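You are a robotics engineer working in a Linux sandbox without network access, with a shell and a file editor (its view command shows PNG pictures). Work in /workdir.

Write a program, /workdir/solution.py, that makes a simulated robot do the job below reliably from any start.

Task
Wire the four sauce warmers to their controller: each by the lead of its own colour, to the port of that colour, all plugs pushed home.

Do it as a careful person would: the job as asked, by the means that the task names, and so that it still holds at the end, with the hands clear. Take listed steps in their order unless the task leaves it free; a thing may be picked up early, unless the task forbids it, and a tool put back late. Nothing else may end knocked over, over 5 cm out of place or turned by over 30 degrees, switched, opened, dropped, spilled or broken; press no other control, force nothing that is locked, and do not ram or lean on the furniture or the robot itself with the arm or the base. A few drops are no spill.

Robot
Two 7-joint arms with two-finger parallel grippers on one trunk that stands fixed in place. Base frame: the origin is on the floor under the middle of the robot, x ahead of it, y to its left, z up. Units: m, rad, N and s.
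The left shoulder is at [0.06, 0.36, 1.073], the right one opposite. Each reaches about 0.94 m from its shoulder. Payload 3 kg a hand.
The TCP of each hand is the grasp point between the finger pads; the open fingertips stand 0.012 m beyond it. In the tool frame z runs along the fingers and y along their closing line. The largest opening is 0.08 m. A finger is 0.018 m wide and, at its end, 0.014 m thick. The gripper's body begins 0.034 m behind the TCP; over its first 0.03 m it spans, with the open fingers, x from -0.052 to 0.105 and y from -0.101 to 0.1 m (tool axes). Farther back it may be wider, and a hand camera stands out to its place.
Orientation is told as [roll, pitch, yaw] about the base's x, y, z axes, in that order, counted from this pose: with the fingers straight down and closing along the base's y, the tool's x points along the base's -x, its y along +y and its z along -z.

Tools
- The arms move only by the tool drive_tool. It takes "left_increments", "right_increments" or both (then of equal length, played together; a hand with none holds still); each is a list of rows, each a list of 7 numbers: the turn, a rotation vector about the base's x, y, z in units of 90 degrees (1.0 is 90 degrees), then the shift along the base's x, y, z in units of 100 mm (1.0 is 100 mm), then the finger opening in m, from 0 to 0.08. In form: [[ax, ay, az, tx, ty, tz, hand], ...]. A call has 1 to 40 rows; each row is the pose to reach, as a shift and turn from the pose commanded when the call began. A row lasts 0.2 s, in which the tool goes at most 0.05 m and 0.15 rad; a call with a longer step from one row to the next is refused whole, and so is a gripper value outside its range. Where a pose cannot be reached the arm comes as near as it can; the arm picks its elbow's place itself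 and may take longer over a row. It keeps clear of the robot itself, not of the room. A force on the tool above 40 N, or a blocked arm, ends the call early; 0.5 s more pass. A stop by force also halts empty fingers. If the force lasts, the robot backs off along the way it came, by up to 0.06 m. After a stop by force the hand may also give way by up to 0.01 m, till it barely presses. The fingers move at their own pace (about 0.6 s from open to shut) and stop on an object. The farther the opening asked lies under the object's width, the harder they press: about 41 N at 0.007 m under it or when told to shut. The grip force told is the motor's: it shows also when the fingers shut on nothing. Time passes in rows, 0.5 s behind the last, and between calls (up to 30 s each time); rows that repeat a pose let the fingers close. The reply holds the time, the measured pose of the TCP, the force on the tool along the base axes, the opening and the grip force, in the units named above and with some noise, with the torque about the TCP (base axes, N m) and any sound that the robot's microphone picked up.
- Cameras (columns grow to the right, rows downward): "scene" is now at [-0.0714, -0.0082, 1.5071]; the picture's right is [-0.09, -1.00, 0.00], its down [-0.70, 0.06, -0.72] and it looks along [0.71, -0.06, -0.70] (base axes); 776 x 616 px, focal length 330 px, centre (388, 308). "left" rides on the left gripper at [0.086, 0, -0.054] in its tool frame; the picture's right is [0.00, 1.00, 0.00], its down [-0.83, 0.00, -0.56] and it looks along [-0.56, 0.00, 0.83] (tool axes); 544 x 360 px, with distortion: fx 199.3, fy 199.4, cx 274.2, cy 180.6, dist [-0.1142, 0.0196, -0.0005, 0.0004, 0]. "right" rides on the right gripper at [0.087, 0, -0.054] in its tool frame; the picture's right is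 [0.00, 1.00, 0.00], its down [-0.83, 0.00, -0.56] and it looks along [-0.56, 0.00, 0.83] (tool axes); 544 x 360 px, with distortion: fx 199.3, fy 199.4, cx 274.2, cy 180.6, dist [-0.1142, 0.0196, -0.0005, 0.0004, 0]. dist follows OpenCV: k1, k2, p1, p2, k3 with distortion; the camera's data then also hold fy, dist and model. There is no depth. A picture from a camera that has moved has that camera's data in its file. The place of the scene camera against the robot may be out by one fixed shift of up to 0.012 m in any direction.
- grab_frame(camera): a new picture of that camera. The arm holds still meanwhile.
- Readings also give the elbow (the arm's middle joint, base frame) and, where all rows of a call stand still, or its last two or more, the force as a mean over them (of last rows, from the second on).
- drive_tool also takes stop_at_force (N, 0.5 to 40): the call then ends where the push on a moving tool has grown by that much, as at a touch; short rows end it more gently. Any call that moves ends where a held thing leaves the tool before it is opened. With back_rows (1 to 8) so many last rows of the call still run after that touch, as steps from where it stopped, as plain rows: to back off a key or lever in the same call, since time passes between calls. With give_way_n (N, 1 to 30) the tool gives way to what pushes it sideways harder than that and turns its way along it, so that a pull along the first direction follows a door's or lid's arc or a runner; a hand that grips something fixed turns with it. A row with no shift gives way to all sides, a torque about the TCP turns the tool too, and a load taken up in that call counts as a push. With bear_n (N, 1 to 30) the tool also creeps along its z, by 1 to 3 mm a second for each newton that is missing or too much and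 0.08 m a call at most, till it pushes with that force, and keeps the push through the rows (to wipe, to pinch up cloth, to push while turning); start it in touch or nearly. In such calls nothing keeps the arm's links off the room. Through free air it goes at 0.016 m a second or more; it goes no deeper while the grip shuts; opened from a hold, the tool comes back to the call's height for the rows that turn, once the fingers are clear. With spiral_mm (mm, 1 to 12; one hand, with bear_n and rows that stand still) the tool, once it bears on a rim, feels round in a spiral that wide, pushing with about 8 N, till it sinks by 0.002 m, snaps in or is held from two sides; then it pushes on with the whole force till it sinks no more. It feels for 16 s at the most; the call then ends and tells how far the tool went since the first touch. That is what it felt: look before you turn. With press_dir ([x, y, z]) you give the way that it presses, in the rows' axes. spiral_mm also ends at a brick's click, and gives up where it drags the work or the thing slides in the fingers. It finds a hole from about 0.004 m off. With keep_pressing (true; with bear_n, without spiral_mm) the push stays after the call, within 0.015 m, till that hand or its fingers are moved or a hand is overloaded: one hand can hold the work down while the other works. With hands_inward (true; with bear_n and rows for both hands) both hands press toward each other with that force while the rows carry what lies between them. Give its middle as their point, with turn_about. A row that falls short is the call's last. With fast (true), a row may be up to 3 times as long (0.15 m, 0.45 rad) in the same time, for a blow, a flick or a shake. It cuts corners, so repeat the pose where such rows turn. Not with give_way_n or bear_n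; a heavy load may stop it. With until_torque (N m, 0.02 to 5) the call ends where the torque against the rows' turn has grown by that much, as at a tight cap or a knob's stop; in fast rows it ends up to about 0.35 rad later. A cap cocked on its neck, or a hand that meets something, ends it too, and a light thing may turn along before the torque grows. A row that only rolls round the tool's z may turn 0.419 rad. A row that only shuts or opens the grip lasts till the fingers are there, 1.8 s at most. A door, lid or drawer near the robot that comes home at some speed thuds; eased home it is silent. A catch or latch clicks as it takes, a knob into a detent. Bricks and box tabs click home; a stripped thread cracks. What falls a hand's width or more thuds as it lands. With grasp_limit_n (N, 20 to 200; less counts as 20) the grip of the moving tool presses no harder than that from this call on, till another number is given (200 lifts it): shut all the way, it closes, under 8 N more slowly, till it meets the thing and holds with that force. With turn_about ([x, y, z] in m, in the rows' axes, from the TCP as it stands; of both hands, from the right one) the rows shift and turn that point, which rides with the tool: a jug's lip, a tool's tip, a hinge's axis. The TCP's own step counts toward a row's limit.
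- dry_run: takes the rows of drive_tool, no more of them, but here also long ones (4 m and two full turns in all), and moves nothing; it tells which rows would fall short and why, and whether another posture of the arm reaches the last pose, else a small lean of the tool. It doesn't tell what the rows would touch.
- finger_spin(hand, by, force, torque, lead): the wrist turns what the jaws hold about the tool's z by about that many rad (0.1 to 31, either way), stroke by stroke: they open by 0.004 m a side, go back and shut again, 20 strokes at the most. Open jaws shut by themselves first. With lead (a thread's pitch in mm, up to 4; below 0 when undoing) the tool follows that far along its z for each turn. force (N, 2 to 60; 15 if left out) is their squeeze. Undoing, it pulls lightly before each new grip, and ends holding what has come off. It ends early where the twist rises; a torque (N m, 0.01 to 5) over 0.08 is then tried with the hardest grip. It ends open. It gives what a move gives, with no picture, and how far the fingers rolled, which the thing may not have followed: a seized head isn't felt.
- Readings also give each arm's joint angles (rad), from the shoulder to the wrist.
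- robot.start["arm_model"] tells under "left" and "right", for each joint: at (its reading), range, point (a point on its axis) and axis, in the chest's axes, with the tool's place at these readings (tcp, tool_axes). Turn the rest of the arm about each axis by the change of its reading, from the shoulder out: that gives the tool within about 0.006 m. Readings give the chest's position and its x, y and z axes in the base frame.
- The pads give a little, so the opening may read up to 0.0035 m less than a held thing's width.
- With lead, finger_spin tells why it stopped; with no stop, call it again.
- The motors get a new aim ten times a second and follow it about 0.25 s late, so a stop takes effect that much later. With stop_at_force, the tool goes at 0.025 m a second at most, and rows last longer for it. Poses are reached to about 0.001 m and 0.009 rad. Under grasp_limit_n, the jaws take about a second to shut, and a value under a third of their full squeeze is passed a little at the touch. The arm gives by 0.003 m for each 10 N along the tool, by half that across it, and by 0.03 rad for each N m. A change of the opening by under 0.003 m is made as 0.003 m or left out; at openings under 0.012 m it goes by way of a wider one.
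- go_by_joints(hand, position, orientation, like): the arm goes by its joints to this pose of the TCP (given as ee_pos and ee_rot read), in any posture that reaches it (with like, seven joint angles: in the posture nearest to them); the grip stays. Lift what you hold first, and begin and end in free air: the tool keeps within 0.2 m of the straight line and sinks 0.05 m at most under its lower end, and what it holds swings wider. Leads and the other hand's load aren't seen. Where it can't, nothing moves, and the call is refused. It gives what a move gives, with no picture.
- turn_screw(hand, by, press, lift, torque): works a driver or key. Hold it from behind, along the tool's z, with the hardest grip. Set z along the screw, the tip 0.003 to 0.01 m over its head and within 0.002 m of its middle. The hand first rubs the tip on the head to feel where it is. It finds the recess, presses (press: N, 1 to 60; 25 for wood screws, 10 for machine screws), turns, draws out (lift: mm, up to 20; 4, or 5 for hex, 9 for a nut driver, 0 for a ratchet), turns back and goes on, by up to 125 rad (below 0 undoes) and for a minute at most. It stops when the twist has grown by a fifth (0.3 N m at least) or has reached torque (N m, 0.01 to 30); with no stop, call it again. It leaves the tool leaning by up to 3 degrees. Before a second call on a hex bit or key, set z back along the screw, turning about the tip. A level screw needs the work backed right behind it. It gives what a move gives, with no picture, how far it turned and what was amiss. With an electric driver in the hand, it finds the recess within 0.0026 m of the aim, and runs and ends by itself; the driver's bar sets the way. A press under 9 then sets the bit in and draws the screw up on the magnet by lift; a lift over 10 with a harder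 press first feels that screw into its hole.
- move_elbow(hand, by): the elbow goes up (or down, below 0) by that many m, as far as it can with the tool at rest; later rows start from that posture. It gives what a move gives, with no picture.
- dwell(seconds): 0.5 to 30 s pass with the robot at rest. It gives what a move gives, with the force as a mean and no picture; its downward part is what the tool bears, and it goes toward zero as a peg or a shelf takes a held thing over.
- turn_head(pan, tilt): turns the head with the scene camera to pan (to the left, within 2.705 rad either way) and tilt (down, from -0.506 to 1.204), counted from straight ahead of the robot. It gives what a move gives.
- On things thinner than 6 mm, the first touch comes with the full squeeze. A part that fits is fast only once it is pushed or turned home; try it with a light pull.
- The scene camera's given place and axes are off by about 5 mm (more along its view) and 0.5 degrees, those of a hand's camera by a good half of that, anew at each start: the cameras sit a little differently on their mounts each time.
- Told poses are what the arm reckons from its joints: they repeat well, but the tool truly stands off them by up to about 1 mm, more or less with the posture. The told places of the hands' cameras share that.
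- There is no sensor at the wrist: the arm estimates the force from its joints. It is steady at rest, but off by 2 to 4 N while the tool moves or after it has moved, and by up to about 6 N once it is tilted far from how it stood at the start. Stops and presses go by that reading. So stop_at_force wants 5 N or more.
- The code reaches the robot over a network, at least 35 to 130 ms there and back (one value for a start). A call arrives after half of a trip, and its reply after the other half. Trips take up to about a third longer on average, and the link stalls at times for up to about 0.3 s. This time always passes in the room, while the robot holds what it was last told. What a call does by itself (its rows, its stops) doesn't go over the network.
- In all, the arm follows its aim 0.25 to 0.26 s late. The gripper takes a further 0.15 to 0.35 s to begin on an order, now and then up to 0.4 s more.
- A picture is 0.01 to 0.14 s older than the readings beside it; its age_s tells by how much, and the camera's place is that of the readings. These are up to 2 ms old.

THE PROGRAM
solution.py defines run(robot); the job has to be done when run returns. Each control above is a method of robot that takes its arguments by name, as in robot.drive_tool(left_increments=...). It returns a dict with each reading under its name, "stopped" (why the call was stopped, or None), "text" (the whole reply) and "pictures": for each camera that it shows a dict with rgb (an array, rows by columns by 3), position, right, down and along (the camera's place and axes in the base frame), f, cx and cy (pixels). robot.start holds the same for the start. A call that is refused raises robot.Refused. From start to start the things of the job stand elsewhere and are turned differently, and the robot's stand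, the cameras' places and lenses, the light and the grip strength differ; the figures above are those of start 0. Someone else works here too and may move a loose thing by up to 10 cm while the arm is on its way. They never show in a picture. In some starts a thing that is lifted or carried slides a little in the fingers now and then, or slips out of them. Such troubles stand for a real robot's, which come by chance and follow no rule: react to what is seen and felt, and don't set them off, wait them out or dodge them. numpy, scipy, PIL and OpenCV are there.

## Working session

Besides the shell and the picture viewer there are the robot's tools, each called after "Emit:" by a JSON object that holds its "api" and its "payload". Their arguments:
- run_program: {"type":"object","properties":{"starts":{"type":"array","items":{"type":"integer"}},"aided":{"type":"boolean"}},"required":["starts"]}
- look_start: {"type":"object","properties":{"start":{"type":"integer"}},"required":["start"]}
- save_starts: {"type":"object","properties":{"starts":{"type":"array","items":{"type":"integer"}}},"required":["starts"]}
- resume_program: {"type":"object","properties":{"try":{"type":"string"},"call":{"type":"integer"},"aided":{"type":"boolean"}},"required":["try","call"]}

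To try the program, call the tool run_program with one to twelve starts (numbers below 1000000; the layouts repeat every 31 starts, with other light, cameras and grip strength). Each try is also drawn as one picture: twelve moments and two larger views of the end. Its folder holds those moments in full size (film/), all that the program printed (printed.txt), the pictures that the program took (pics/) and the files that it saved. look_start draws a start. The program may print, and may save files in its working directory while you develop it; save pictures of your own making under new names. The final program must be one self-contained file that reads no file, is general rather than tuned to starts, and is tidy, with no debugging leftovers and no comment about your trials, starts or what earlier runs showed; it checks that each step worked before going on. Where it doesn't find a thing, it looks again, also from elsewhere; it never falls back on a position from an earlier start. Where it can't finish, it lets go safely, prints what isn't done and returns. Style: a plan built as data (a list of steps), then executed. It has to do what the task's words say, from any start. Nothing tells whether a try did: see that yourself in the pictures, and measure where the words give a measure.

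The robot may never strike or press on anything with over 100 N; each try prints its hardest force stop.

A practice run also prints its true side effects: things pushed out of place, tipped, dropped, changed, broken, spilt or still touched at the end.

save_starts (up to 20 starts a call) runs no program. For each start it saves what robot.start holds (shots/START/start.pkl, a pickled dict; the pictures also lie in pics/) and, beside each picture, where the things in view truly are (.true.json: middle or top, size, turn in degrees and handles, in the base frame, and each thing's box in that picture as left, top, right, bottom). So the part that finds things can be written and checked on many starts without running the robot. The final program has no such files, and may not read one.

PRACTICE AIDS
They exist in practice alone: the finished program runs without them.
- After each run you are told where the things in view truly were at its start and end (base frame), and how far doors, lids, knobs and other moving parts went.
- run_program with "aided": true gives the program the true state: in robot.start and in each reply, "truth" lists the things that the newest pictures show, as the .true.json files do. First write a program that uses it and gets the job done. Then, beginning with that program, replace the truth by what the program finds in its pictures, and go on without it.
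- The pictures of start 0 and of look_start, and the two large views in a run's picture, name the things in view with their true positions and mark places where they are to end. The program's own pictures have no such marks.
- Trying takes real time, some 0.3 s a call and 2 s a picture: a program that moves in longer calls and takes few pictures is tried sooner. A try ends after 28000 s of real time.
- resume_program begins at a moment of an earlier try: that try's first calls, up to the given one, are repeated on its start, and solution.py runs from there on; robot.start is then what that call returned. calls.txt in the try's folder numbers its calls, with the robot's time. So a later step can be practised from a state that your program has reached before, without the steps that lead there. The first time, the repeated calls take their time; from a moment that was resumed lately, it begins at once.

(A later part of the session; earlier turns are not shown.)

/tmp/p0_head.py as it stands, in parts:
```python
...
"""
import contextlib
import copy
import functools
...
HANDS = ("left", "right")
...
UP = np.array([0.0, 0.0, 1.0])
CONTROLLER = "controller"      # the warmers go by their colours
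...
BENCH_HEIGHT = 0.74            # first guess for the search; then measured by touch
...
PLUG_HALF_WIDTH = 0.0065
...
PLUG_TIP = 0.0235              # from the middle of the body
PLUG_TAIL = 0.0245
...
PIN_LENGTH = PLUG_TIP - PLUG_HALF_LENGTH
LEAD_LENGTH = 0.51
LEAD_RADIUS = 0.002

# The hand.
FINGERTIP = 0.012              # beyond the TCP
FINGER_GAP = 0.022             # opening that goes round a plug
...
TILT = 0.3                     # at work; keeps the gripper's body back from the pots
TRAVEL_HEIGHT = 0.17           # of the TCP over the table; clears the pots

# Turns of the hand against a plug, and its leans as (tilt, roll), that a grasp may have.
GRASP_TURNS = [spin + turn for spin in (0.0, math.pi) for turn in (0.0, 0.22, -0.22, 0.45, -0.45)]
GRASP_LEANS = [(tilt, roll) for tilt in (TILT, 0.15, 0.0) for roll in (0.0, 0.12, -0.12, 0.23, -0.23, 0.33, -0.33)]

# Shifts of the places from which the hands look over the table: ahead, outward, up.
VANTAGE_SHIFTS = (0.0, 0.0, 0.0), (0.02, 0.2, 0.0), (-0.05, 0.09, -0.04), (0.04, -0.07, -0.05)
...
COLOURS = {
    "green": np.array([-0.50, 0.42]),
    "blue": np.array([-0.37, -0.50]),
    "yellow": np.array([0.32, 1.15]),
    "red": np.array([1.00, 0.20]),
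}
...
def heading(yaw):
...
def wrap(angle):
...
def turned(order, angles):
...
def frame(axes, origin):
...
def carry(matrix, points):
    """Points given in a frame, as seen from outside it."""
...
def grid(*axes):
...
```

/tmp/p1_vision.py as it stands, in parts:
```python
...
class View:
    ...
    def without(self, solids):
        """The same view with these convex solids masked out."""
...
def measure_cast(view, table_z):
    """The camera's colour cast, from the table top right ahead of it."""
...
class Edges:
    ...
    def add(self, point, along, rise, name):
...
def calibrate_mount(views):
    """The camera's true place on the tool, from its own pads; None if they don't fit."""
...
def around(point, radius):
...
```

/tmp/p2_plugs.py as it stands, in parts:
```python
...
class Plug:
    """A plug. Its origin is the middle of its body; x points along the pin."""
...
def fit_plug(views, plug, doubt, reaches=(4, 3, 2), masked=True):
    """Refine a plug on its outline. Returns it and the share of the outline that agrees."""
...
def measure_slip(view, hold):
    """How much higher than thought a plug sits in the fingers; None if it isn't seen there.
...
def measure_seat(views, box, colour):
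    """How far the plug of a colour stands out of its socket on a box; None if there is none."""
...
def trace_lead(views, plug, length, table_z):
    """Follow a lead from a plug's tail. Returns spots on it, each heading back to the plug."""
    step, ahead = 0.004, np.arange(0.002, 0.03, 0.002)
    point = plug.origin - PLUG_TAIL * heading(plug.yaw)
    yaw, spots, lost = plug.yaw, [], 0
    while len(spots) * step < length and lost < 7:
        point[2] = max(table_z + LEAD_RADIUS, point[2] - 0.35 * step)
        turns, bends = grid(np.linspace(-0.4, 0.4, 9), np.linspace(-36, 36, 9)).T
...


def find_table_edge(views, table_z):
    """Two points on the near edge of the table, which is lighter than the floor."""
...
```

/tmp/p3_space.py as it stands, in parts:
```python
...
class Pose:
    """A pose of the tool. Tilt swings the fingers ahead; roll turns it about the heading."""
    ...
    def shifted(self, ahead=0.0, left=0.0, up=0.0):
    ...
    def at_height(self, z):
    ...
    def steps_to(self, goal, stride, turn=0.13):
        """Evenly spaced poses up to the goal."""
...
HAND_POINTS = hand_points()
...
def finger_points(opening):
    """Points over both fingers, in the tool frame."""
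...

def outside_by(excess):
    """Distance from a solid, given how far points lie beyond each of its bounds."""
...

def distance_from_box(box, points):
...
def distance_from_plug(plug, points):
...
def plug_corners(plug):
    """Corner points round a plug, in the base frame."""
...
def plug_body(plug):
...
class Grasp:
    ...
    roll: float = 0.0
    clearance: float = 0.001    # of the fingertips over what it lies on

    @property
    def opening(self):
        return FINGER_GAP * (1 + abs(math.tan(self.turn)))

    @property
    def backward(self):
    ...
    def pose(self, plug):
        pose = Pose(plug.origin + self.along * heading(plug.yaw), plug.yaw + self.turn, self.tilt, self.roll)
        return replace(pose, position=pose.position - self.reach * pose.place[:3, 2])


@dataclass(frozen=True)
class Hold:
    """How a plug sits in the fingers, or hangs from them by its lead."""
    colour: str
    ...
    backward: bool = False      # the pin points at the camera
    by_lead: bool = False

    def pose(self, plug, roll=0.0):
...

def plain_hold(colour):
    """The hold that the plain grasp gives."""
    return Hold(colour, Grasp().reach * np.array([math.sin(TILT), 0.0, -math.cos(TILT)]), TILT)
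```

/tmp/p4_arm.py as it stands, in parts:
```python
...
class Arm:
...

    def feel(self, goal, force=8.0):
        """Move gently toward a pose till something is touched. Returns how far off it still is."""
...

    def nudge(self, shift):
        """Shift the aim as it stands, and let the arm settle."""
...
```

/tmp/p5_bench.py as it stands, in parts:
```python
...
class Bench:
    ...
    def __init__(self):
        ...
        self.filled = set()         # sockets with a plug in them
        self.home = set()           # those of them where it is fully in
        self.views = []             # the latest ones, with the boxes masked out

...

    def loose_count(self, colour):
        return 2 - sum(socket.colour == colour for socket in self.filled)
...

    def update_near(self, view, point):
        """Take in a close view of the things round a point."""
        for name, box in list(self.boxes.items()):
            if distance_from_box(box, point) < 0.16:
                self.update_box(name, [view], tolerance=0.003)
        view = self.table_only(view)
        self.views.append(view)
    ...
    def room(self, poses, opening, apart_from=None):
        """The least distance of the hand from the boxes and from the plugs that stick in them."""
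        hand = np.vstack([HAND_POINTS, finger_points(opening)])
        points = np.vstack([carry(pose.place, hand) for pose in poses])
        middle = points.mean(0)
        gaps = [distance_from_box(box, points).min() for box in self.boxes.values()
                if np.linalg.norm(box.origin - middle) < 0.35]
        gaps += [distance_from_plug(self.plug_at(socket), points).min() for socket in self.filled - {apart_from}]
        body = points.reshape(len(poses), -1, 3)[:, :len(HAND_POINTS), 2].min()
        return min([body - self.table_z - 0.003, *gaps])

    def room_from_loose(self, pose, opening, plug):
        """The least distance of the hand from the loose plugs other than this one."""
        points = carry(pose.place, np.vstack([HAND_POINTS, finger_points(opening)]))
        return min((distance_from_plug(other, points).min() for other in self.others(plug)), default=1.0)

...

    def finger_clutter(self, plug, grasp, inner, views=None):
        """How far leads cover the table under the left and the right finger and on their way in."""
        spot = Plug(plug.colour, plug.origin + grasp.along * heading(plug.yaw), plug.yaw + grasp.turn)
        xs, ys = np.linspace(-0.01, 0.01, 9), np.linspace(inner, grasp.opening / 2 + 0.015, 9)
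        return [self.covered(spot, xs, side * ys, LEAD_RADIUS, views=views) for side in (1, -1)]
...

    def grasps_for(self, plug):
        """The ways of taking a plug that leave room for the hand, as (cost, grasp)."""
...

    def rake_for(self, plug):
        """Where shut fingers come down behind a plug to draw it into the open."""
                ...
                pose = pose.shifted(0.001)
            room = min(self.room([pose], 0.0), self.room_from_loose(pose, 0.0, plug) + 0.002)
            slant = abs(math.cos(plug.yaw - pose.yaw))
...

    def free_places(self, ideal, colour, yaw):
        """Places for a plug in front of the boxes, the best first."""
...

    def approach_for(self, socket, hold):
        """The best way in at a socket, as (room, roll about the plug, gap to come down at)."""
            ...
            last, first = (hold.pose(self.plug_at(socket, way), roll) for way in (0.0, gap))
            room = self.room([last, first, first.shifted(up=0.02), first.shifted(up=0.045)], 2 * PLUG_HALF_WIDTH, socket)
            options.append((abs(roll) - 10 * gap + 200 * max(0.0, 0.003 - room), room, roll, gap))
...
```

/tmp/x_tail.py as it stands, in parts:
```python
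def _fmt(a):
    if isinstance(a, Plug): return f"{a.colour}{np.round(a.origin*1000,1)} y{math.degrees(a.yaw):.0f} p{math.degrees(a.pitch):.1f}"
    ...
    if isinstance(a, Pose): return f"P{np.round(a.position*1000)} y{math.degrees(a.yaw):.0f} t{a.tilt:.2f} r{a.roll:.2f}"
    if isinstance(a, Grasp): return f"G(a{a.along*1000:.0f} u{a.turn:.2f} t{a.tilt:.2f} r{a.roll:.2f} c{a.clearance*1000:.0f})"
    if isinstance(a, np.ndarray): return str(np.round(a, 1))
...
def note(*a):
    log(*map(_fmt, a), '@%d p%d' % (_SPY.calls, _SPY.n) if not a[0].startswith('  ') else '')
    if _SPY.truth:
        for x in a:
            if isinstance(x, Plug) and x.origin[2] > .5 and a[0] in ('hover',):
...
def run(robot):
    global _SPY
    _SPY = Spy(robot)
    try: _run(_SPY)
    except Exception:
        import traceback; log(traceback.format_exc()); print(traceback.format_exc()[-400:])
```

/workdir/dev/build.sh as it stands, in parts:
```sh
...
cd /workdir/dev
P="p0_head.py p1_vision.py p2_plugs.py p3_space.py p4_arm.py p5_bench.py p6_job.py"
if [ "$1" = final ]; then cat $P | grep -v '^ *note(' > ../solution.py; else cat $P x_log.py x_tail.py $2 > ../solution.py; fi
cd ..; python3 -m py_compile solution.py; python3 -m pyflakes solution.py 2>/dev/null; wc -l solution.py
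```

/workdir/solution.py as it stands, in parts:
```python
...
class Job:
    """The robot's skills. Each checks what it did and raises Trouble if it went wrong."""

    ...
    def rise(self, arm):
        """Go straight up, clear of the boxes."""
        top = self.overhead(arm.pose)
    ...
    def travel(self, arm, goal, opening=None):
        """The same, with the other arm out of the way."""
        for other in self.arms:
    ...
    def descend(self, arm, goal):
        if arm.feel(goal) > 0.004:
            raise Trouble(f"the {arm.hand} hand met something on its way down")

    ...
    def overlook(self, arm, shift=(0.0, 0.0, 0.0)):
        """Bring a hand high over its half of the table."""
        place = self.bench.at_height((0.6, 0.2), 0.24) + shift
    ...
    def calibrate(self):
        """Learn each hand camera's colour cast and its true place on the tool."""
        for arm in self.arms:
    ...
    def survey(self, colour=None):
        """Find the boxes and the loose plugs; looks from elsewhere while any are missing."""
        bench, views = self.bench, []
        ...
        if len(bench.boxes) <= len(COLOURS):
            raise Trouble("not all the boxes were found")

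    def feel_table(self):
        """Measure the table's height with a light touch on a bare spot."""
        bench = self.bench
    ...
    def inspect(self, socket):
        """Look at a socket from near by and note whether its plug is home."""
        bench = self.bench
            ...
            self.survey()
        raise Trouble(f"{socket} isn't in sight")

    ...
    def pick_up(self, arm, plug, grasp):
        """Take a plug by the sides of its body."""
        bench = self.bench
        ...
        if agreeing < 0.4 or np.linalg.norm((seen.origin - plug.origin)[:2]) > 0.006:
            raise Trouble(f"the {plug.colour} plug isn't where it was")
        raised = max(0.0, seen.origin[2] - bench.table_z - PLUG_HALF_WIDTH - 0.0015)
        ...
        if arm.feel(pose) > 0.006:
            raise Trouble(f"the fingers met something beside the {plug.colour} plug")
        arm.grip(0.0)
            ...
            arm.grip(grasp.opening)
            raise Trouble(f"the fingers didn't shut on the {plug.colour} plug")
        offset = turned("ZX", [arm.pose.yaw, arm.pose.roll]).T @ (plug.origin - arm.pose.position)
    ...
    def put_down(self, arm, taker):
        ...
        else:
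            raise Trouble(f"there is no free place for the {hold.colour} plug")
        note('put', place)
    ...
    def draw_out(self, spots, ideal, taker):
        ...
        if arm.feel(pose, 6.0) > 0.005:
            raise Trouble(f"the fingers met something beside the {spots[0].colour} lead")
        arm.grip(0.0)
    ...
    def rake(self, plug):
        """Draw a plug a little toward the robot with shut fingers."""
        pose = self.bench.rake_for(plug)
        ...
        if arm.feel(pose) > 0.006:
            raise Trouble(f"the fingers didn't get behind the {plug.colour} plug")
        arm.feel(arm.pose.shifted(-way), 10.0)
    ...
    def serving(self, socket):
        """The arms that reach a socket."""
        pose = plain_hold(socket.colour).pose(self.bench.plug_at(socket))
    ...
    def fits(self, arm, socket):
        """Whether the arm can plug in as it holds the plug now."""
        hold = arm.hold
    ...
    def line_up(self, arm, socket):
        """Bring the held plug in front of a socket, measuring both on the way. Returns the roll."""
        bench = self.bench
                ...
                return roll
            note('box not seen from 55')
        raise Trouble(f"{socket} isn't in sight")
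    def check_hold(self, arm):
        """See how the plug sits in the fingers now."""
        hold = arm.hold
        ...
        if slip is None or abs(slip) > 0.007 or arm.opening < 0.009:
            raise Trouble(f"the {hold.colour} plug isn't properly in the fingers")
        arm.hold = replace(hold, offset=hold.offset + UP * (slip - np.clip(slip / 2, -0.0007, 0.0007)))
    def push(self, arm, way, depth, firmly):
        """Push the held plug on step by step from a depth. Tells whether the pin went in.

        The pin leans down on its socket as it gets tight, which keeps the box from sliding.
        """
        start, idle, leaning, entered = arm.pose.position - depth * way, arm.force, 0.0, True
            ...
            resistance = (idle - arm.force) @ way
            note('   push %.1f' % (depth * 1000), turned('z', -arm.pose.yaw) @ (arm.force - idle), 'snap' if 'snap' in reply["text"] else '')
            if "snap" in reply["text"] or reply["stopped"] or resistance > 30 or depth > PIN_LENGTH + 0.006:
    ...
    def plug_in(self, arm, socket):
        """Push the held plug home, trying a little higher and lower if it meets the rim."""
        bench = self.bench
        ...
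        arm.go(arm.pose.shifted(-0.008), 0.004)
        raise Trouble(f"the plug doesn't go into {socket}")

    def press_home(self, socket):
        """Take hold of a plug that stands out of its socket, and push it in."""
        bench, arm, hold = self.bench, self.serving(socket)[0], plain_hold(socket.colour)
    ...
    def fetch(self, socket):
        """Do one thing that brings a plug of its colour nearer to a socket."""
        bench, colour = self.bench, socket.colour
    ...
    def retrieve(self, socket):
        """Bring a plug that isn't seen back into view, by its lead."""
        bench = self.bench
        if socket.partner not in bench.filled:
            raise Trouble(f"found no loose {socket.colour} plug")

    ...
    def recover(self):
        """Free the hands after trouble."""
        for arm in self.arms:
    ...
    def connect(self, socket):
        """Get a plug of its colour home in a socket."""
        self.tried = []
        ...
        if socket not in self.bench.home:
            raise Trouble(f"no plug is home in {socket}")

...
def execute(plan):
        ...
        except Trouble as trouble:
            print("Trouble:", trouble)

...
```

```bash
cd /workdir/dev; cat > t_replay.py <<'E'
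# rebuild a Bench from a run's pictures
from t_common import *
for _f in ('p4_arm','p5_bench'): exec(compile(open(f'/workdir/dev/{_f}.py').read(),_f,'exec'))
def note(*a): pass
def G(a): return f"G(a{a.along*1000:.0f} u{a.turn:.2f} t{a.tilt:.2f} r{a.roll:.2f} c{a.clearance*1000:.0f} s{getattr(a,'slide',0)*1000:.0f})"
def PL(p): return f"{p.colour}{np.round(p.origin[:2]*1000)} y{math.degrees(p.yaw):.0f}"
def pic(run,n): return rd(glob.glob(f'/workdir/runs/{run}/p{n:03d}_*')[0])
def view_of(run,n): return mkview(pic(run,n),eyes_of('/workdir/runs/'+run))
def bench_of(run,ns,filled=()):
    b=Bench(); V=[view_of(run,n) for n in ns]; s=int(run.split('start')[1])%31
    b.boxes=full_layout(s)[0]
    for n in (CONTROLLER,*COLOURS): b.update_box(n,V,(.6,1.05,-.65,.65))
    b.filled={Socket(*f) for f in filled}; b.edge=find_table_edge(V,.74); b.update_plugs(V)
    return b
E
grep -n -A22 "STEP connect the yellow warmer" ../runs/015_start2/log.txt | head -30 | cut -c1-150
cat > t_tmp.py <<'E'
from t_replay import *
run='015_start2'
b=bench_of(run,[17,18],[(CONTROLLER,'yellow')])
S=Socket(CONTROLLER,'yellow')
sp=trace_lead(b.views,b.plug_at(S),LEAD_LENGTH,.74); print(len(sp),[PL(s) for s in sp[::8]])
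b.views.append(b.table_only(view_of(run,25)))
sp=trace_lead(b.views,b.plug_at(S),LEAD_LENGTH,.74); print(len(sp),[PL(s) for s in sp[::8]])
E
python3 t_tmp.py; python3 mont.py 2 1.3 ../runs/015_start2/p017* ../runs/015_start2/p025*
```

```text
81:STEP connect the yellow warmer @60 p16
82-  #61 [102.0 1s] l2 [0.7302, 0.0721, 0.9111] [-0.003, -0.098, -0.037] F [0.9, -0.4, -1.0] op 0.0801   
83-  #62 [103.7 1s] l5 [0.6003, 0.2003, 0.9807] [-0.002, -0.005, 0.002] F [1.5, -2.1, 1.1] op 0.0801   
84-  #63 pic 17 left
85-  #64 [106.5 2s] r7 [0.5996, -0.202, 0.9804] [0.0, 0.0, 0.003] F [1.0, -0.7, -0.4] op 0.0795   
86-  #65 pic 18 right
87-  #66 [110.0 2s] l6 [0.6204, 0.4, 0.9806] [0.003, 0.003, -0.002] F [1.0, -0.4, -0.6] op 0.0801   
88-  #67 pic 19 left
89-  #68 [112.4 2s] r5 [0.6205, -0.3972, 0.9803] [0.0, 0.0, 0.005] F [-0.3, -1.7, 0.9] op 0.0795   
90-  #69 pic 20 right
91-  #70 [117.0 3s] r4 [0.5499, -0.2917, 0.9399] [0.002, 0.002, -0.003] F [-2.5, 0.5, 0.9] op 0.0795   
92-  #71 pic 21 right
93-  #72 [118.5 1s] l4 [0.5495, 0.2892, 0.94] [0.003, 0.0, 0.003] F [2.1, -0.9, -0.3] op 0.0801   
94-  #73 pic 22 left
95-  #74 [123.6 3s] l5 [0.6398, 0.1319, 0.9313] [0.002, 0.0, 0.003] F [1.1, -1.1, -0.1] op 0.0801   
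96-  #75 pic 23 left
97-  #76 [126.1 1s] r5 [0.6393, -0.1311, 0.9313] [-0.003, -0.002, -0.004] F [-0.2, -0.7, -0.5] op 0.0795   
98-  #77 pic 24 right
99-  #78 [132.7 4s] r9 [0.4711, -0.4182, 1.0104] [0.0, 0.002, -0.002] F [0.6, -1.6, -0.7] op 0.0795   
100-  #79 [134.7 2s] l3 [0.5646, 0.0972, 0.9094] [-0.007, -0.002, 0.0] F [1.7, -1.3, -0.4] op 0.0801   
101-  #80 pic 25 left
102-  #81 dry ['left hand would fall short'] 1.4s
103-  #82 dry ['right hand would fall short'] 0.4s
--
1090:STEP connect the yellow warmer @910 p255
1091-  #911 [1263.8 1s] l2 [0.7069, 0.1857, 0.9102] [-0.002, -0.108, 0.0] F [0.7, -2.4, 0.2] op 0.0801   
1092-  #912 [1265.1 1s] l4 [0.5999, 0.1994, 0.981] [0.005, -0.002, 0.002] F [1.7, -1.1, 0.5] op 0.0801   
1093-  #913 pic 256 left
1094-  #914 [1267.2 1s] r7 [0.6007, -0.1988, 0.981] [-0.001, 0.004, -0.002] F [-1.3, -3.2, 1.5] op 0.0798   
1095-  #915 pic 257 right
63 ['yellow[730.  73.] y-2', 'yellow[698.  73.] y1', 'yellow[666.  75.] y-10', 'yellow[634.  79.] y-4', 'yellow[603.  84.] y-10', 'yellow[571.  90.] y-10', 'yellow[540.  97.] y-11', 'yellow[509. 103.] y-9']
64 ['yellow[730.  73.] y-2', 'yellow[698.  74.] y-8', 'yellow[666.  79.] y-8', 'yellow[635.  83.] y-8', 'yellow[603.  87.] y-8', 'yellow[571.  92.] y-10', 'yellow[540.  98.] y-12', 'yellow[508. 103.] y-2']
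```

View /workdir/dev/a.png

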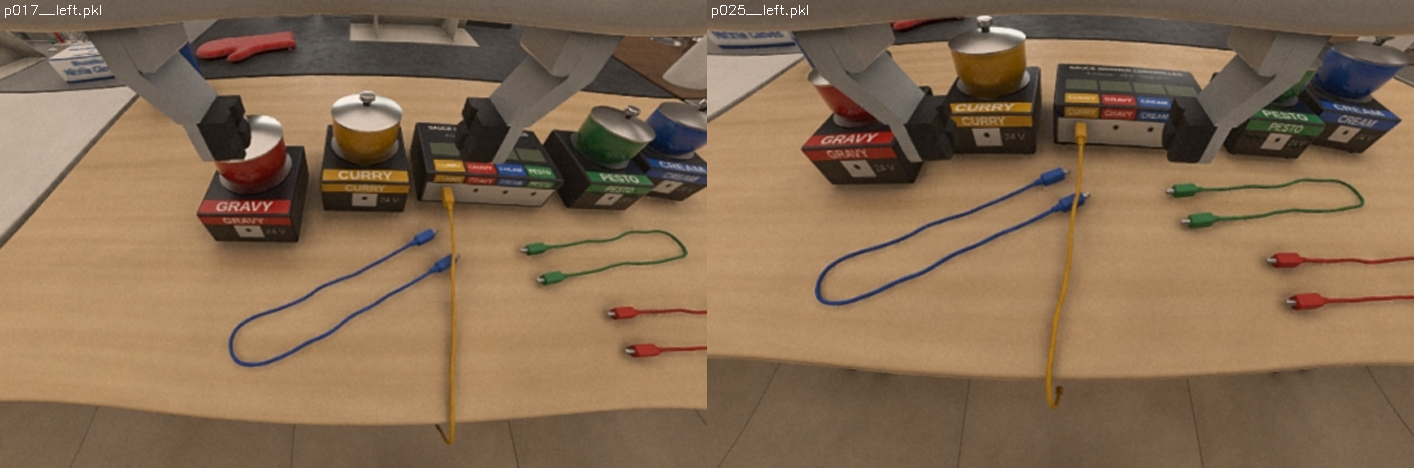

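```bash
cd /workdir/dev; python3 - <<'E'
import re
def sub(f,a,b,n=1):
    s=open(f).read(); assert s.count(a)>=1,(f,a); open(f,'w').write(s.replace(a,b) if n==0 else s.replace(a,b,n))
# ---- p0
sub('p0_head.py','import contextlib\n','import collections\nimport contextlib\n')
sub('p0_head.py','LEAD_RADIUS = 0.002\n','LEAD_RADIUS = 0.002\nAPRON = 0.085                  # how far behind a plugged-in plug its lead comes down to the table\n')
sub('p0_head.py','TRAVEL_HEIGHT = 0.17           # of the TCP over the table; clears the pots\n',
 'TRAVEL_HEIGHT = 0.17           # of the TCP over the table; clears the pots\nCARRY_HEIGHTS = 0.098, 0.115, 0.135, TRAVEL_HEIGHT   # the lower, the less the rest of the lead stirs\n')
sub('p0_head.py','# Shifts of the places','# Where along a covered plug the open fingers may come down, to slide up to its body from there.\nGRASP_ENTRIES = -0.024, -0.034, -0.046, 0.036, 0.048\n\n# Shifts of the places')
# ---- p3
sub('p3_space.py','''    clearance: float = 0.001    # of the fingertips over what it lies on
''','''    clearance: float = 0.001    # of the fingertips over what it lies on
    entry: float = 0.0          # how far along from there they come down, to push a covering lead off

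    @property
    def kind(self):
        return "sliding" if self.entry else "direct"
''')
sub('p3_space.py','''        return replace(pose, position=pose.position - self.reach * pose.place[:3, 2])
''','''        return replace(pose, position=pose.position - self.reach * pose.place[:3, 2])

    def entry_pose(self, plug):
        return replace(self, along=self.along + self.entry).pose(plug)
''')
sub('p3_space.py','"""How a plug sits in the fingers, or hangs from them by its lead."""','"""How a plug sits in the fingers."""')
sub('p3_space.py','    by_lead: bool = False\n','    sure: bool = True           # the plug can\'t have moved since it was last seen\n')
# ---- p4
s=open('p4_arm.py').read()
a=s.index('    def feel(self'); b=s.index('    def nudge(')
s=s[:a]+'''    def feel(self, goal, force=8.0, enough=0.001):
        """Move gently toward a pose till something is touched. Returns how far off it still is.

        The force reading jumps at times, so a stop counts only if the hand gets no farther.
        """
        off = math.inf
        for _ in range(6):
            stopped = self.follow(goal, 0.004, stop_at_force=force)
            before, off = off, np.linalg.norm(goal.position - self.pose.position)
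            if not stopped or off < enough or before - off < 0.002 or np.linalg.norm(self.force) > 10:
                break
        return off

    def haul(self, goal):
        """Move with a lead in tow, and slacken it if it catches on something."""
        start = self.pose
        for _ in range(8):
            before = self.pose.place
            stopped = self.follow(goal, 0.02, stop_at_force=10.0)
            if self.hold and self.opening < 0.009:
                raise Trouble(f"the {self.hold.colour} plug slipped out of the fingers")
            if not stopped:
                return
            note('haul stop', self.force, self.opening)
            if np.linalg.norm(self.force) > 9 or np.abs(self.pose.place - before).max() < 0.003:
                break
        self.go(self.pose.steps_to(start, 0.03, 0.3)[0], 0.02)
        raise Trouble(f"the {self.hand} hand or its lead is caught")

'''+s[b:]
open('p4_arm.py','w').write(s)
# ---- p5
sub('p5_bench.py','''        self.home = set()           # those of them where it is fully in
''','''        self.felt_home = set()      # those of them where it was felt to go home
        self.home = set()           # those where it is seen to be home
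''')
sub('p5_bench.py','''    def loose_count(self''','''    def sockets_for(self, colour):
        """A lead's two sockets. First comes the one toward which the lead trails from its loose plugs."""
        port, warmer = Socket(CONTROLLER, colour), Socket(colour, colour)
        pointing = sum(heading(plug.yaw) @ self.onward(port) for plug in self.loose if plug.colour == colour)
        return (port, warmer) if pointing >= 0 else (warmer, port)

    def onward(self, socket):
        """The way along the table from a socket to its partner."""
        return np.array([0.0, np.sign(self.plug_at(socket.partner).origin[1] - self.plug_at(socket).origin[1]), 0.0])

    def plugs_for(self, socket):
        """The loose plugs for a socket. First comes the one that gets there without crossing the other."""
        plugs = [plug for plug in self.loose if plug.colour == socket.colour and self.from_edge(plug.origin) > -0.005]
        return sorted(plugs, key=lambda plug: plug.origin @ self.onward(socket) - self.from_edge(plug.origin))

    def apron(self, socket):
        """Points on the table under a plugged-in plug and the part of its lead that stands in the air."""
        plug = self.plug_at(socket)
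        return self.at_height(plug.origin, PLUG_HALF_WIDTH) - np.outer(np.linspace(0, APRON, 9), heading(plug.yaw))

    def course(self, socket, plug):
        """Points along which the lead will roughly lie once this plug is in the socket."""
        apron = self.apron(socket)
        return np.vstack([apron, np.linspace(apron[-1], plug.origin - 0.18 * heading(plug.yaw), 25)])

    def in_the_way(self, socket, plug):
        """The loose plugs that would be covered, or pushed off the table, if this one went into the socket."""
        def endangered(other):
            if other.colour != plug.colour:
                return distance_from_plug(other, self.apron(socket)).min() < 0.015
            return (distance_from_plug(other, self.course(socket, plug)).min() < 0.025
                    or self.from_edge(other.origin) < EDGE_MARGIN)

        return [other for other in self.others(plug) if self.from_edge(other.origin) > -0.005 and endangered(other)]

    def loose_count(self''')
sub('p0_head.py','APRON = 0.085','EDGE_MARGIN = 0.03             # a plug nearer to the table\'s edge isn\'t safe from falling\nAPRON = 0.085')
sub('p5_bench.py','''        gaps += [distance_from_plug(self.plug_at(socket), points).min() for socket in self.filled - {apart_from}]
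''','''        gaps += [distance_from_plug(self.plug_at(socket, way), points + sag * UP).min()
                 for socket in self.filled - {apart_from} for way, sag in ((0.0, 0.0), (0.035, 0.008))]
''')
s=open('p5_bench.py').read()
a=s.index('    def grasps_for('); b=s.index('    def rake_for(')
s=s[:a]+'''    def grasps_for(self, plug, penalties):
        """The ways of taking a plug that leave room for the hand, as (cost, grasp)."""
        views = [self.views[-1].without([plug_body(plug)])]
        foreign = [colour for colour in COLOURS if colour != plug.colour]
        width = np.linspace(-0.005, 0.005, 5)
        options = []
        for along, turn in grid([0.0, -0.005, -0.01, 0.005, 0.01], GRASP_TURNS):
            beside = self.finger_clutter(plug, Grasp(along, turn), views)
            across = self.covered(plug, np.linspace(along - 0.01, PLUG_TIP, 15), width,
                                  2 * PLUG_HALF_WIDTH + LEAD_RADIUS, foreign, self.views[-1:])
            cost = 35 * abs(along) + 0.6 * (along > 0) + 25 * across
            options += [(cost + 10 * sum(beside), Grasp(along, turn)),
                        (cost + 0.2 + sum(beside) + 2 * min(beside), Grasp(along, turn, clearance=0.005))]
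        for entry, turn in grid(GRASP_ENTRIES, [0.0, math.pi]):
            clutter = (sum(self.finger_clutter(plug, Grasp(entry, turn), views))
                       + self.covered(plug, entry + np.linspace(-0.01, 0.01, 9), width, LEAD_RADIUS, foreign, views))
            options.append((1.5 + 10 * abs(entry) + 6 * clutter, Grasp(0.0, turn, entry=entry)))
        options = [(cost + penalties[grasp.kind] + abs(math.sin(grasp.turn)) + grasp.backward * (0.3 if grasp.entry else 1)
                    + (TILT - tilt) + 1.5 * abs(roll), replace(grasp, tilt=tilt, roll=roll))
                   for cost, grasp in options for tilt, roll in GRASP_LEANS]
        return self.with_room(plug, options)

    def with_room(self, plug, options):
        """The cheaper of these grasps that leave room for the hand; little room costs more."""
        kept, best = [], math.inf
        for cost, grasp in sorted(options, key=lambda option: option[0]):
            if cost > best + 1.5:
                break
            if grasp.reach > 0.0155:
                continue
            poses = [grasp.pose(plug), grasp.entry_pose(plug)] if grasp.entry else [grasp.pose(plug)]
            room = min(self.room(poses, grasp.opening), self.room_from_loose(poses, grasp.opening, plug) + 0.002)
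            if room > 0.002:
                kept.append((cost + 150 * max(0.0, 0.006 - room), grasp))
                best = min(best, kept[-1][0])
        return kept

    def pinches_for(self, spots):
        """The ways of pinching a lead at one of its spots, as (cost, pose, spot's index)."""
        options = []
        for index, spot in list(enumerate(spots))[3:-2:2]:
            if self.from_edge(spot.origin) > 0.012:
                grasps = [Grasp(0.0, turn, 0.0, 0.0, -0.001) for turn in GRASP_TURNS]
                costs = [abs(math.sin(grasp.turn)) + 0.2 * abs(wrap(spot.yaw + grasp.turn)) + 0.03 * abs(index - 6)
                         + 15 * sum(self.finger_clutter(spot, grasp)) for grasp in grasps]
                lying = replace(spot, colour=None, origin=self.at_height(spot.origin, PLUG_HALF_WIDTH))
                options += [(cost, grasp.pose(lying), index) for cost, grasp in self.with_room(lying, zip(costs, grasps))]
        return options

'''+s[b:]
s=s.replace('''    def room_from_loose(self, pose, opening, plug):
        """The least distance of the hand from the loose plugs other than this one."""
        points = carry(pose.place, np.vstack([HAND_POINTS, finger_points(opening)]))
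''','''    def room_from_loose(self, poses, opening, plug):
        """The least distance of the hand from the loose plugs other than this one."""
        points = hand_at(poses, opening).reshape(-1, 3)
''')
s=s.replace('self.room_from_loose(pose, 0.0, plug)','self.room_from_loose([pose], 0.0, plug)')
s=s.replace('''        hand = np.vstack([HAND_POINTS, finger_points(opening)])
        points = np.vstack([carry(pose.place, hand) for pose in poses])
        middle = points.mean(0)
        gaps = [distance_from_box(box, points).min() for box in self.boxes.values()
                if np.linalg.norm(box.origin - middle) < 0.35]
''','''        points = hand_at(poses, opening)
        gaps = [distance_from_box(box, points).min() for box in self.boxes.values()
                if min(np.linalg.norm(box.origin - pose.position) for pose in poses) < 0.35]
''')
s=s.replace('''        body = points.reshape(len(poses), -1, 3)[:, :len(HAND_POINTS), 2].min()
        return min([body - self.table_z - 0.003, *gaps])''','''        return min([points[:, :len(HAND_POINTS), 2].min() - self.table_z - 0.003, *gaps])''')
s=s.replace('def finger_clutter(self, plug, grasp, inner, views=None):','def finger_clutter(self, plug, grasp, views=None):').replace('np.linspace(inner, grasp.opening','np.linspace(0.008, grasp.opening')
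a=s.index('    def free_places('); b=s.index('    def approach_for(')
s=s[:a]+'''    def exposure(self, plug, course=()):
        """How badly a plug would lie: near the edge, the boxes, other plugs, or leads that stand in the air."""
        leads = np.vstack([np.zeros((1, 3)), *course, *(self.apron(socket) for socket in self.filled)])
        track = plug.origin - np.outer([0.0, 0.04, 0.08], heading(plug.yaw))
        from_plugs = min((distance_from_plug(other, track).min() for other in self.loose), default=1.0)
        from_boxes = min(distance_from_box(box, plug.origin) for box in self.boxes.values())
        return (2 * max(0.0, 0.07 - self.from_edge(plug.origin)) + 2 * max(0.0, 0.07 - from_boxes)
                + 4 * max(0.0, 0.04 - from_plugs) + 8 * max(0.0, 0.035 - distance_from_plug(plug, leads).min()))

    def clutter(self, plug):
        """How far leads cover the table under and beside a place for a plug."""
        xs = np.linspace(-0.024, 0.024, 13)
        return (self.covered(plug, xs, np.linspace(-0.008, 0.008, 5), LEAD_RADIUS)
                + self.covered(plug, xs, np.linspace(-0.03, 0.03, 16), LEAD_RADIUS))

    def free_places(self, plug, suits, course=()):
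        """Places to move a plug to that suit the caller, the best first. Going pin first is best."""
        line, yaw = self.boxes[CONTROLLER].origin[0], np.clip(wrap(plug.yaw), -1.6, 1.6)
        places = []
        for x, y, turn in grid(line - np.arange(0.06, 0.25, 0.013), plug.origin[1] + np.linspace(-0.3, 0.3, 41),
                               [0.0, 0.5, -0.5, 1.0, -1.0, 1.5, -1.5]):
            place = Plug(plug.colour, self.at_height((x, y), PLUG_HALF_WIDTH), yaw + turn)
            if self.from_edge(place.origin) > 0.04 and math.cos(place.yaw) > -0.2 and suits(place):
                shift = (place.origin - plug.origin) * [1, 1, 0]
                places.append((0.6 * np.linalg.norm(shift) + max(0.0, -shift @ heading(plug.yaw)) + 0.03 * abs(turn)
                               + self.exposure(place, course), place))
        likely = sorted(places, key=lambda place: place[0])[:500]
        return [place for _, place in sorted(likely, key=lambda place: place[0] + self.clutter(place[1]))]

    def tow_goals(self, pose, end, trailing, colour):
        """Poses to draw a pinched lead to, the best first. A length of it trails toward a point."""
        anchors = [self.plug_at(socket).origin for socket in self.filled if socket.colour == colour]
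        goals = []
        for way, angle in grid([0.05, 0.08, 0.12, 0.16, 0.21], np.arange(24) * math.pi / 12):
            goal = replace(pose, position=pose.position + way * heading(angle))
            back = (end - goal.position) * [1, 1, 0]
            drawn = np.linalg.norm(back) - trailing
            plug = Plug(colour, self.at_height(end - drawn * back / np.linalg.norm(back), PLUG_HALF_WIDTH),
                        math.atan2(back[1], back[0]))
            if (self.from_edge(goal.position) > 0.02 and self.room(pose.steps_to(goal, 0.03), FINGER_GAP) > 0.002
                    and all(np.linalg.norm(goal.position - anchor) < LEAD_LENGTH - trailing - 0.02 for anchor in anchors)):
                goals.append((0.3 * way + (self.exposure(plug) + self.clutter(plug) if drawn > 0.035 else 2 - 5 * drawn), goal))
        return [goal for _, goal in sorted(goals, key=lambda goal: goal[0])]

'''+s[b:]
s=s.replace('first.shifted(up=0.02), first.shifted(up=0.045)]','first.shifted(up=0.025), first.shifted(up=0.055)]')
open('p5_bench.py','w').write(s)
sub('p3_space.py','def outside_by(','''def hand_at(poses, opening):
    """Points over the whole hand at each of these poses, in the base frame."""
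    points = np.vstack([HAND_POINTS, finger_points(opening)])
    return np.array([carry(pose.place, points) for pose in poses])


def outside_by(''')
E
cat > p6_job.py <<'E'


# ---------------------------------------------------------------- the job

class Job:
    """The robot's skills. Each checks what it did and raises Trouble if it went wrong."""

    def __init__(self, robot):
        self.arms = [Arm(robot, hand) for hand in HANDS]
        self.bench = Bench()
        self.tries = collections.Counter()      # of each means, since a plug was last picked up
        self.cleared = collections.Counter()    # tries at moving plugs out of the way of each socket
        self.pressed = collections.Counter()    # tries at pressing each socket's plug home
        self.watched = None                     # the point last looked at closely

    # -------- getting about

    def overhead(self, pose):
        return pose.at_height(max(pose.position[2], self.bench.table_z + TRAVEL_HEIGHT))

    def rise(self, arm):
        """Go straight up, clear of the boxes."""
        top = self.overhead(arm.pose)
        if top.position[2] > arm.pose.position[2] + 0.01:
            arm.haul(top) if arm.hold else arm.go(top, 0.025)

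    def cross(self, arm, goal, opening=None):
        """Go with an empty hand to over a pose, above the boxes' heads."""
        self.rise(arm)
        if opening is not None:
            arm.asked_opening = opening
        arm.go(self.overhead(goal))

    def travel(self, arm, goal, opening=None):
        """The same, with the other arm out of the way."""
        for other in self.arms:
            if other is not arm:
                self.park(other)
        self.cross(arm, goal, opening)

    def carry_to(self, arm, goal):
        """Bring the held plug over a pose, low down and round the fronts of the boxes."""
        bench, goal = self.bench, arm.unwound(goal)
        for back in np.arange(0.0, 0.2, 0.02):
            track = np.linspace(arm.pose.position, goal.shifted(-back).position, 20)[3:-2]
            track[:, 2] = bench.table_z
            if min(distance_from_box(box, track).min() for box in bench.boxes.values()) > 0.015:
                break
        for corner in [goal.shifted(-back), goal] if back else [goal]:
            for height in CARRY_HEIGHTS:
                first, last = (pose.at_height(bench.table_z + height) for pose in (arm.pose, corner))
                if bench.room(first.steps_to(last, 0.015), 2 * PLUG_HALF_WIDTH) > 0.009:
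                    break
            note('carry', height, back)
            arm.haul(first)
            arm.haul(last)

    def descend(self, arm, goal):
        if np.linalg.norm(goal.position - arm.pose.position) > 0.003 and arm.feel(goal) > 0.004:
            raise Trouble(f"the {arm.hand} hand met something on its way down")

    def park(self, arm):
        rest = Pose(self.bench.at_height((0.47, 0.42 * arm.side), 0.27), 0.0, 0.0)
        if np.linalg.norm(arm.pose.position - rest.position) > 0.02:
            self.cross(arm, rest)
            arm.straighten()

    def stand_clear(self):
        for arm in self.arms:
            self.park(arm)

    # -------- looking

    def overlook(self, arm, shift=(0.0, 0.0, 0.0)):
        """Bring a hand high over its half of the table."""
        place = self.bench.at_height((0.6, 0.2), 0.24) + shift
        self.cross(arm, Pose(place * [1, arm.side, 1], 0.0, 0.0), 0.08)

    def calibrate(self):
        """Learn each hand camera's colour cast and its true place on the tool."""
        for arm in self.arms:
            for shift in VANTAGE_SHIFTS:
                self.overlook(arm, shift)
                arm.go(replace(arm.pose, tilt=-0.3))
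                views = [arm.look()]
                arm.grip(0.035)
                views.append(arm.look())
                mount = calibrate_mount(views)
                if mount is not None:
                    arm.eye.mount = mount
                    break
            self.overlook(arm)
            arm.eye.cast = measure_cast(arm.look(), self.bench.table_z)

    def survey(self, colour=None):
        """Find the boxes and the loose plugs; looks from elsewhere while any are missing."""
        bench, views, self.watched = self.bench, [], None
        for round_, shift in enumerate(VANTAGE_SHIFTS):
            for arm in sorted(self.arms, key=lambda arm: abs(arm.pose.position[1])):
                self.overlook(arm, shift)
                views.append(arm.look())
            for name in (CONTROLLER, *COLOURS):
                bench.update_box(name, views[-2:], (0.6, 1.05, -0.65, 0.65), 0.005)
            if len(bench.boxes) > len(COLOURS):
                bench.edge = bench.edge or find_table_edge(views, bench.table_z)
                bench.update_plugs(views)
                if colour is None or round_ > 0 or any(plug.colour == colour for plug in bench.loose):
                    return
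        raise Trouble("not all the boxes were found")

    def feel_table(self):
        """Measure the table's height with a light touch on a bare spot."""
        bench = self.bench
        middle = Plug(None, bench.boxes[CONTROLLER].origin - [0.12, 0, 0], 0.0)
        for place in bench.free_places(middle, lambda place: place.yaw == 0):
            pose = Pose(bench.at_height(place.origin, 0.0), 0.0)
            if bench.room([pose.shifted(up=0.014)], 0.0) > 0.015:
                arm = max(self.arms, key=lambda arm: arm.spare_reach(pose))
                self.travel(arm, pose, 0.0)
                arm.feel(pose, 6.0, 0.016)
                bench.table_z = np.clip(carry(arm.pose.place, finger_points(0.0))[:, 2].min(),
                                        BENCH_HEIGHT - 0.012, BENCH_HEIGHT + 0.012)
                return

    def look_closely(self, point):
        """Look straight down on the things round a point, unless that was just done."""
        if self.watched is None or np.linalg.norm(point - self.watched) > 0.06:
            pose = self.overhead(Pose(point, 0.0, 0.0).shifted(0.03))
            arm = max(self.arms, key=lambda arm: arm.spare_reach(pose))
            self.travel(arm, arm.within_reach(pose), 0.08)
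            self.bench.update_near(arm.look(), point)
            self.watched = point

    def inspect(self, socket):
        """Look at a socket from near by and note whether its plug is home."""
        bench = self.bench
        for _ in range(3):
            plug = bench.plug_at(socket)
            pose = Pose(bench.at_height(plug.origin, 0.125), plug.yaw, 0.1).shifted(-0.03)
            if bench.room([pose], 0.08) < 0.02:
                pose = self.overhead(pose)
            arm = min(self.serving(socket), key=lambda arm: np.linalg.norm(arm.pose.position - pose.position))
            self.travel(arm, pose, 0.08)
            self.descend(arm, pose)
            view = arm.look()
            if bench.update_box(socket.box, [view], around(plug.origin, 0.13)):
                gap = measure_seat([view], bench.boxes[socket.box], socket.colour)
                note('seat', socket, gap, socket in bench.felt_home)
                allowed = 0.0055 if socket in bench.felt_home else 0.0025
                (bench.filled.discard if gap is None else bench.filled.add)(socket)
                (bench.home.add if gap is not None and gap < allowed else bench.home.discard)(socket)
                return
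            self.survey()
        raise Trouble(f"{socket} isn't in sight")

    # -------- taking hold

    def cheapest(self, options, preferred):
        """Of (cost, pose, detail) options the best that an arm can reach, as (cost, arm, pose, detail)."""
        ranked = [(cost + (arm not in preferred) + 10 * max(0.0, 0.03 - arm.spare_reach(pose)), arm, pose, detail)
                  for (cost, pose, detail), arm in itertools.product(options, self.arms)
                  if min(arm.spare_reach(pose), arm.spare_reach(self.overhead(pose))) > 0.003]
        out_of_reach = set()
        for option in sorted(ranked, key=lambda option: option[0]):
            _, arm, pose, _ = option
            posture = arm, round(wrap(pose.yaw) / 0.5), pose.tilt
            if posture not in out_of_reach and arm.can_follow([self.overhead(pose), pose]):
                return option
            out_of_reach.add(posture)
        return None

    def take(self, plug, takers):
        """Pick up a plug and return the arm. One that can't be had yet is worked into the open instead."""
        bench, tries = self.bench, self.tries
        self.look_closely(plug.origin)
        near = [other for other in bench.loose
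                if other.colour == plug.colour and np.linalg.norm(other.origin - plug.origin) < 0.025]
        if not near:
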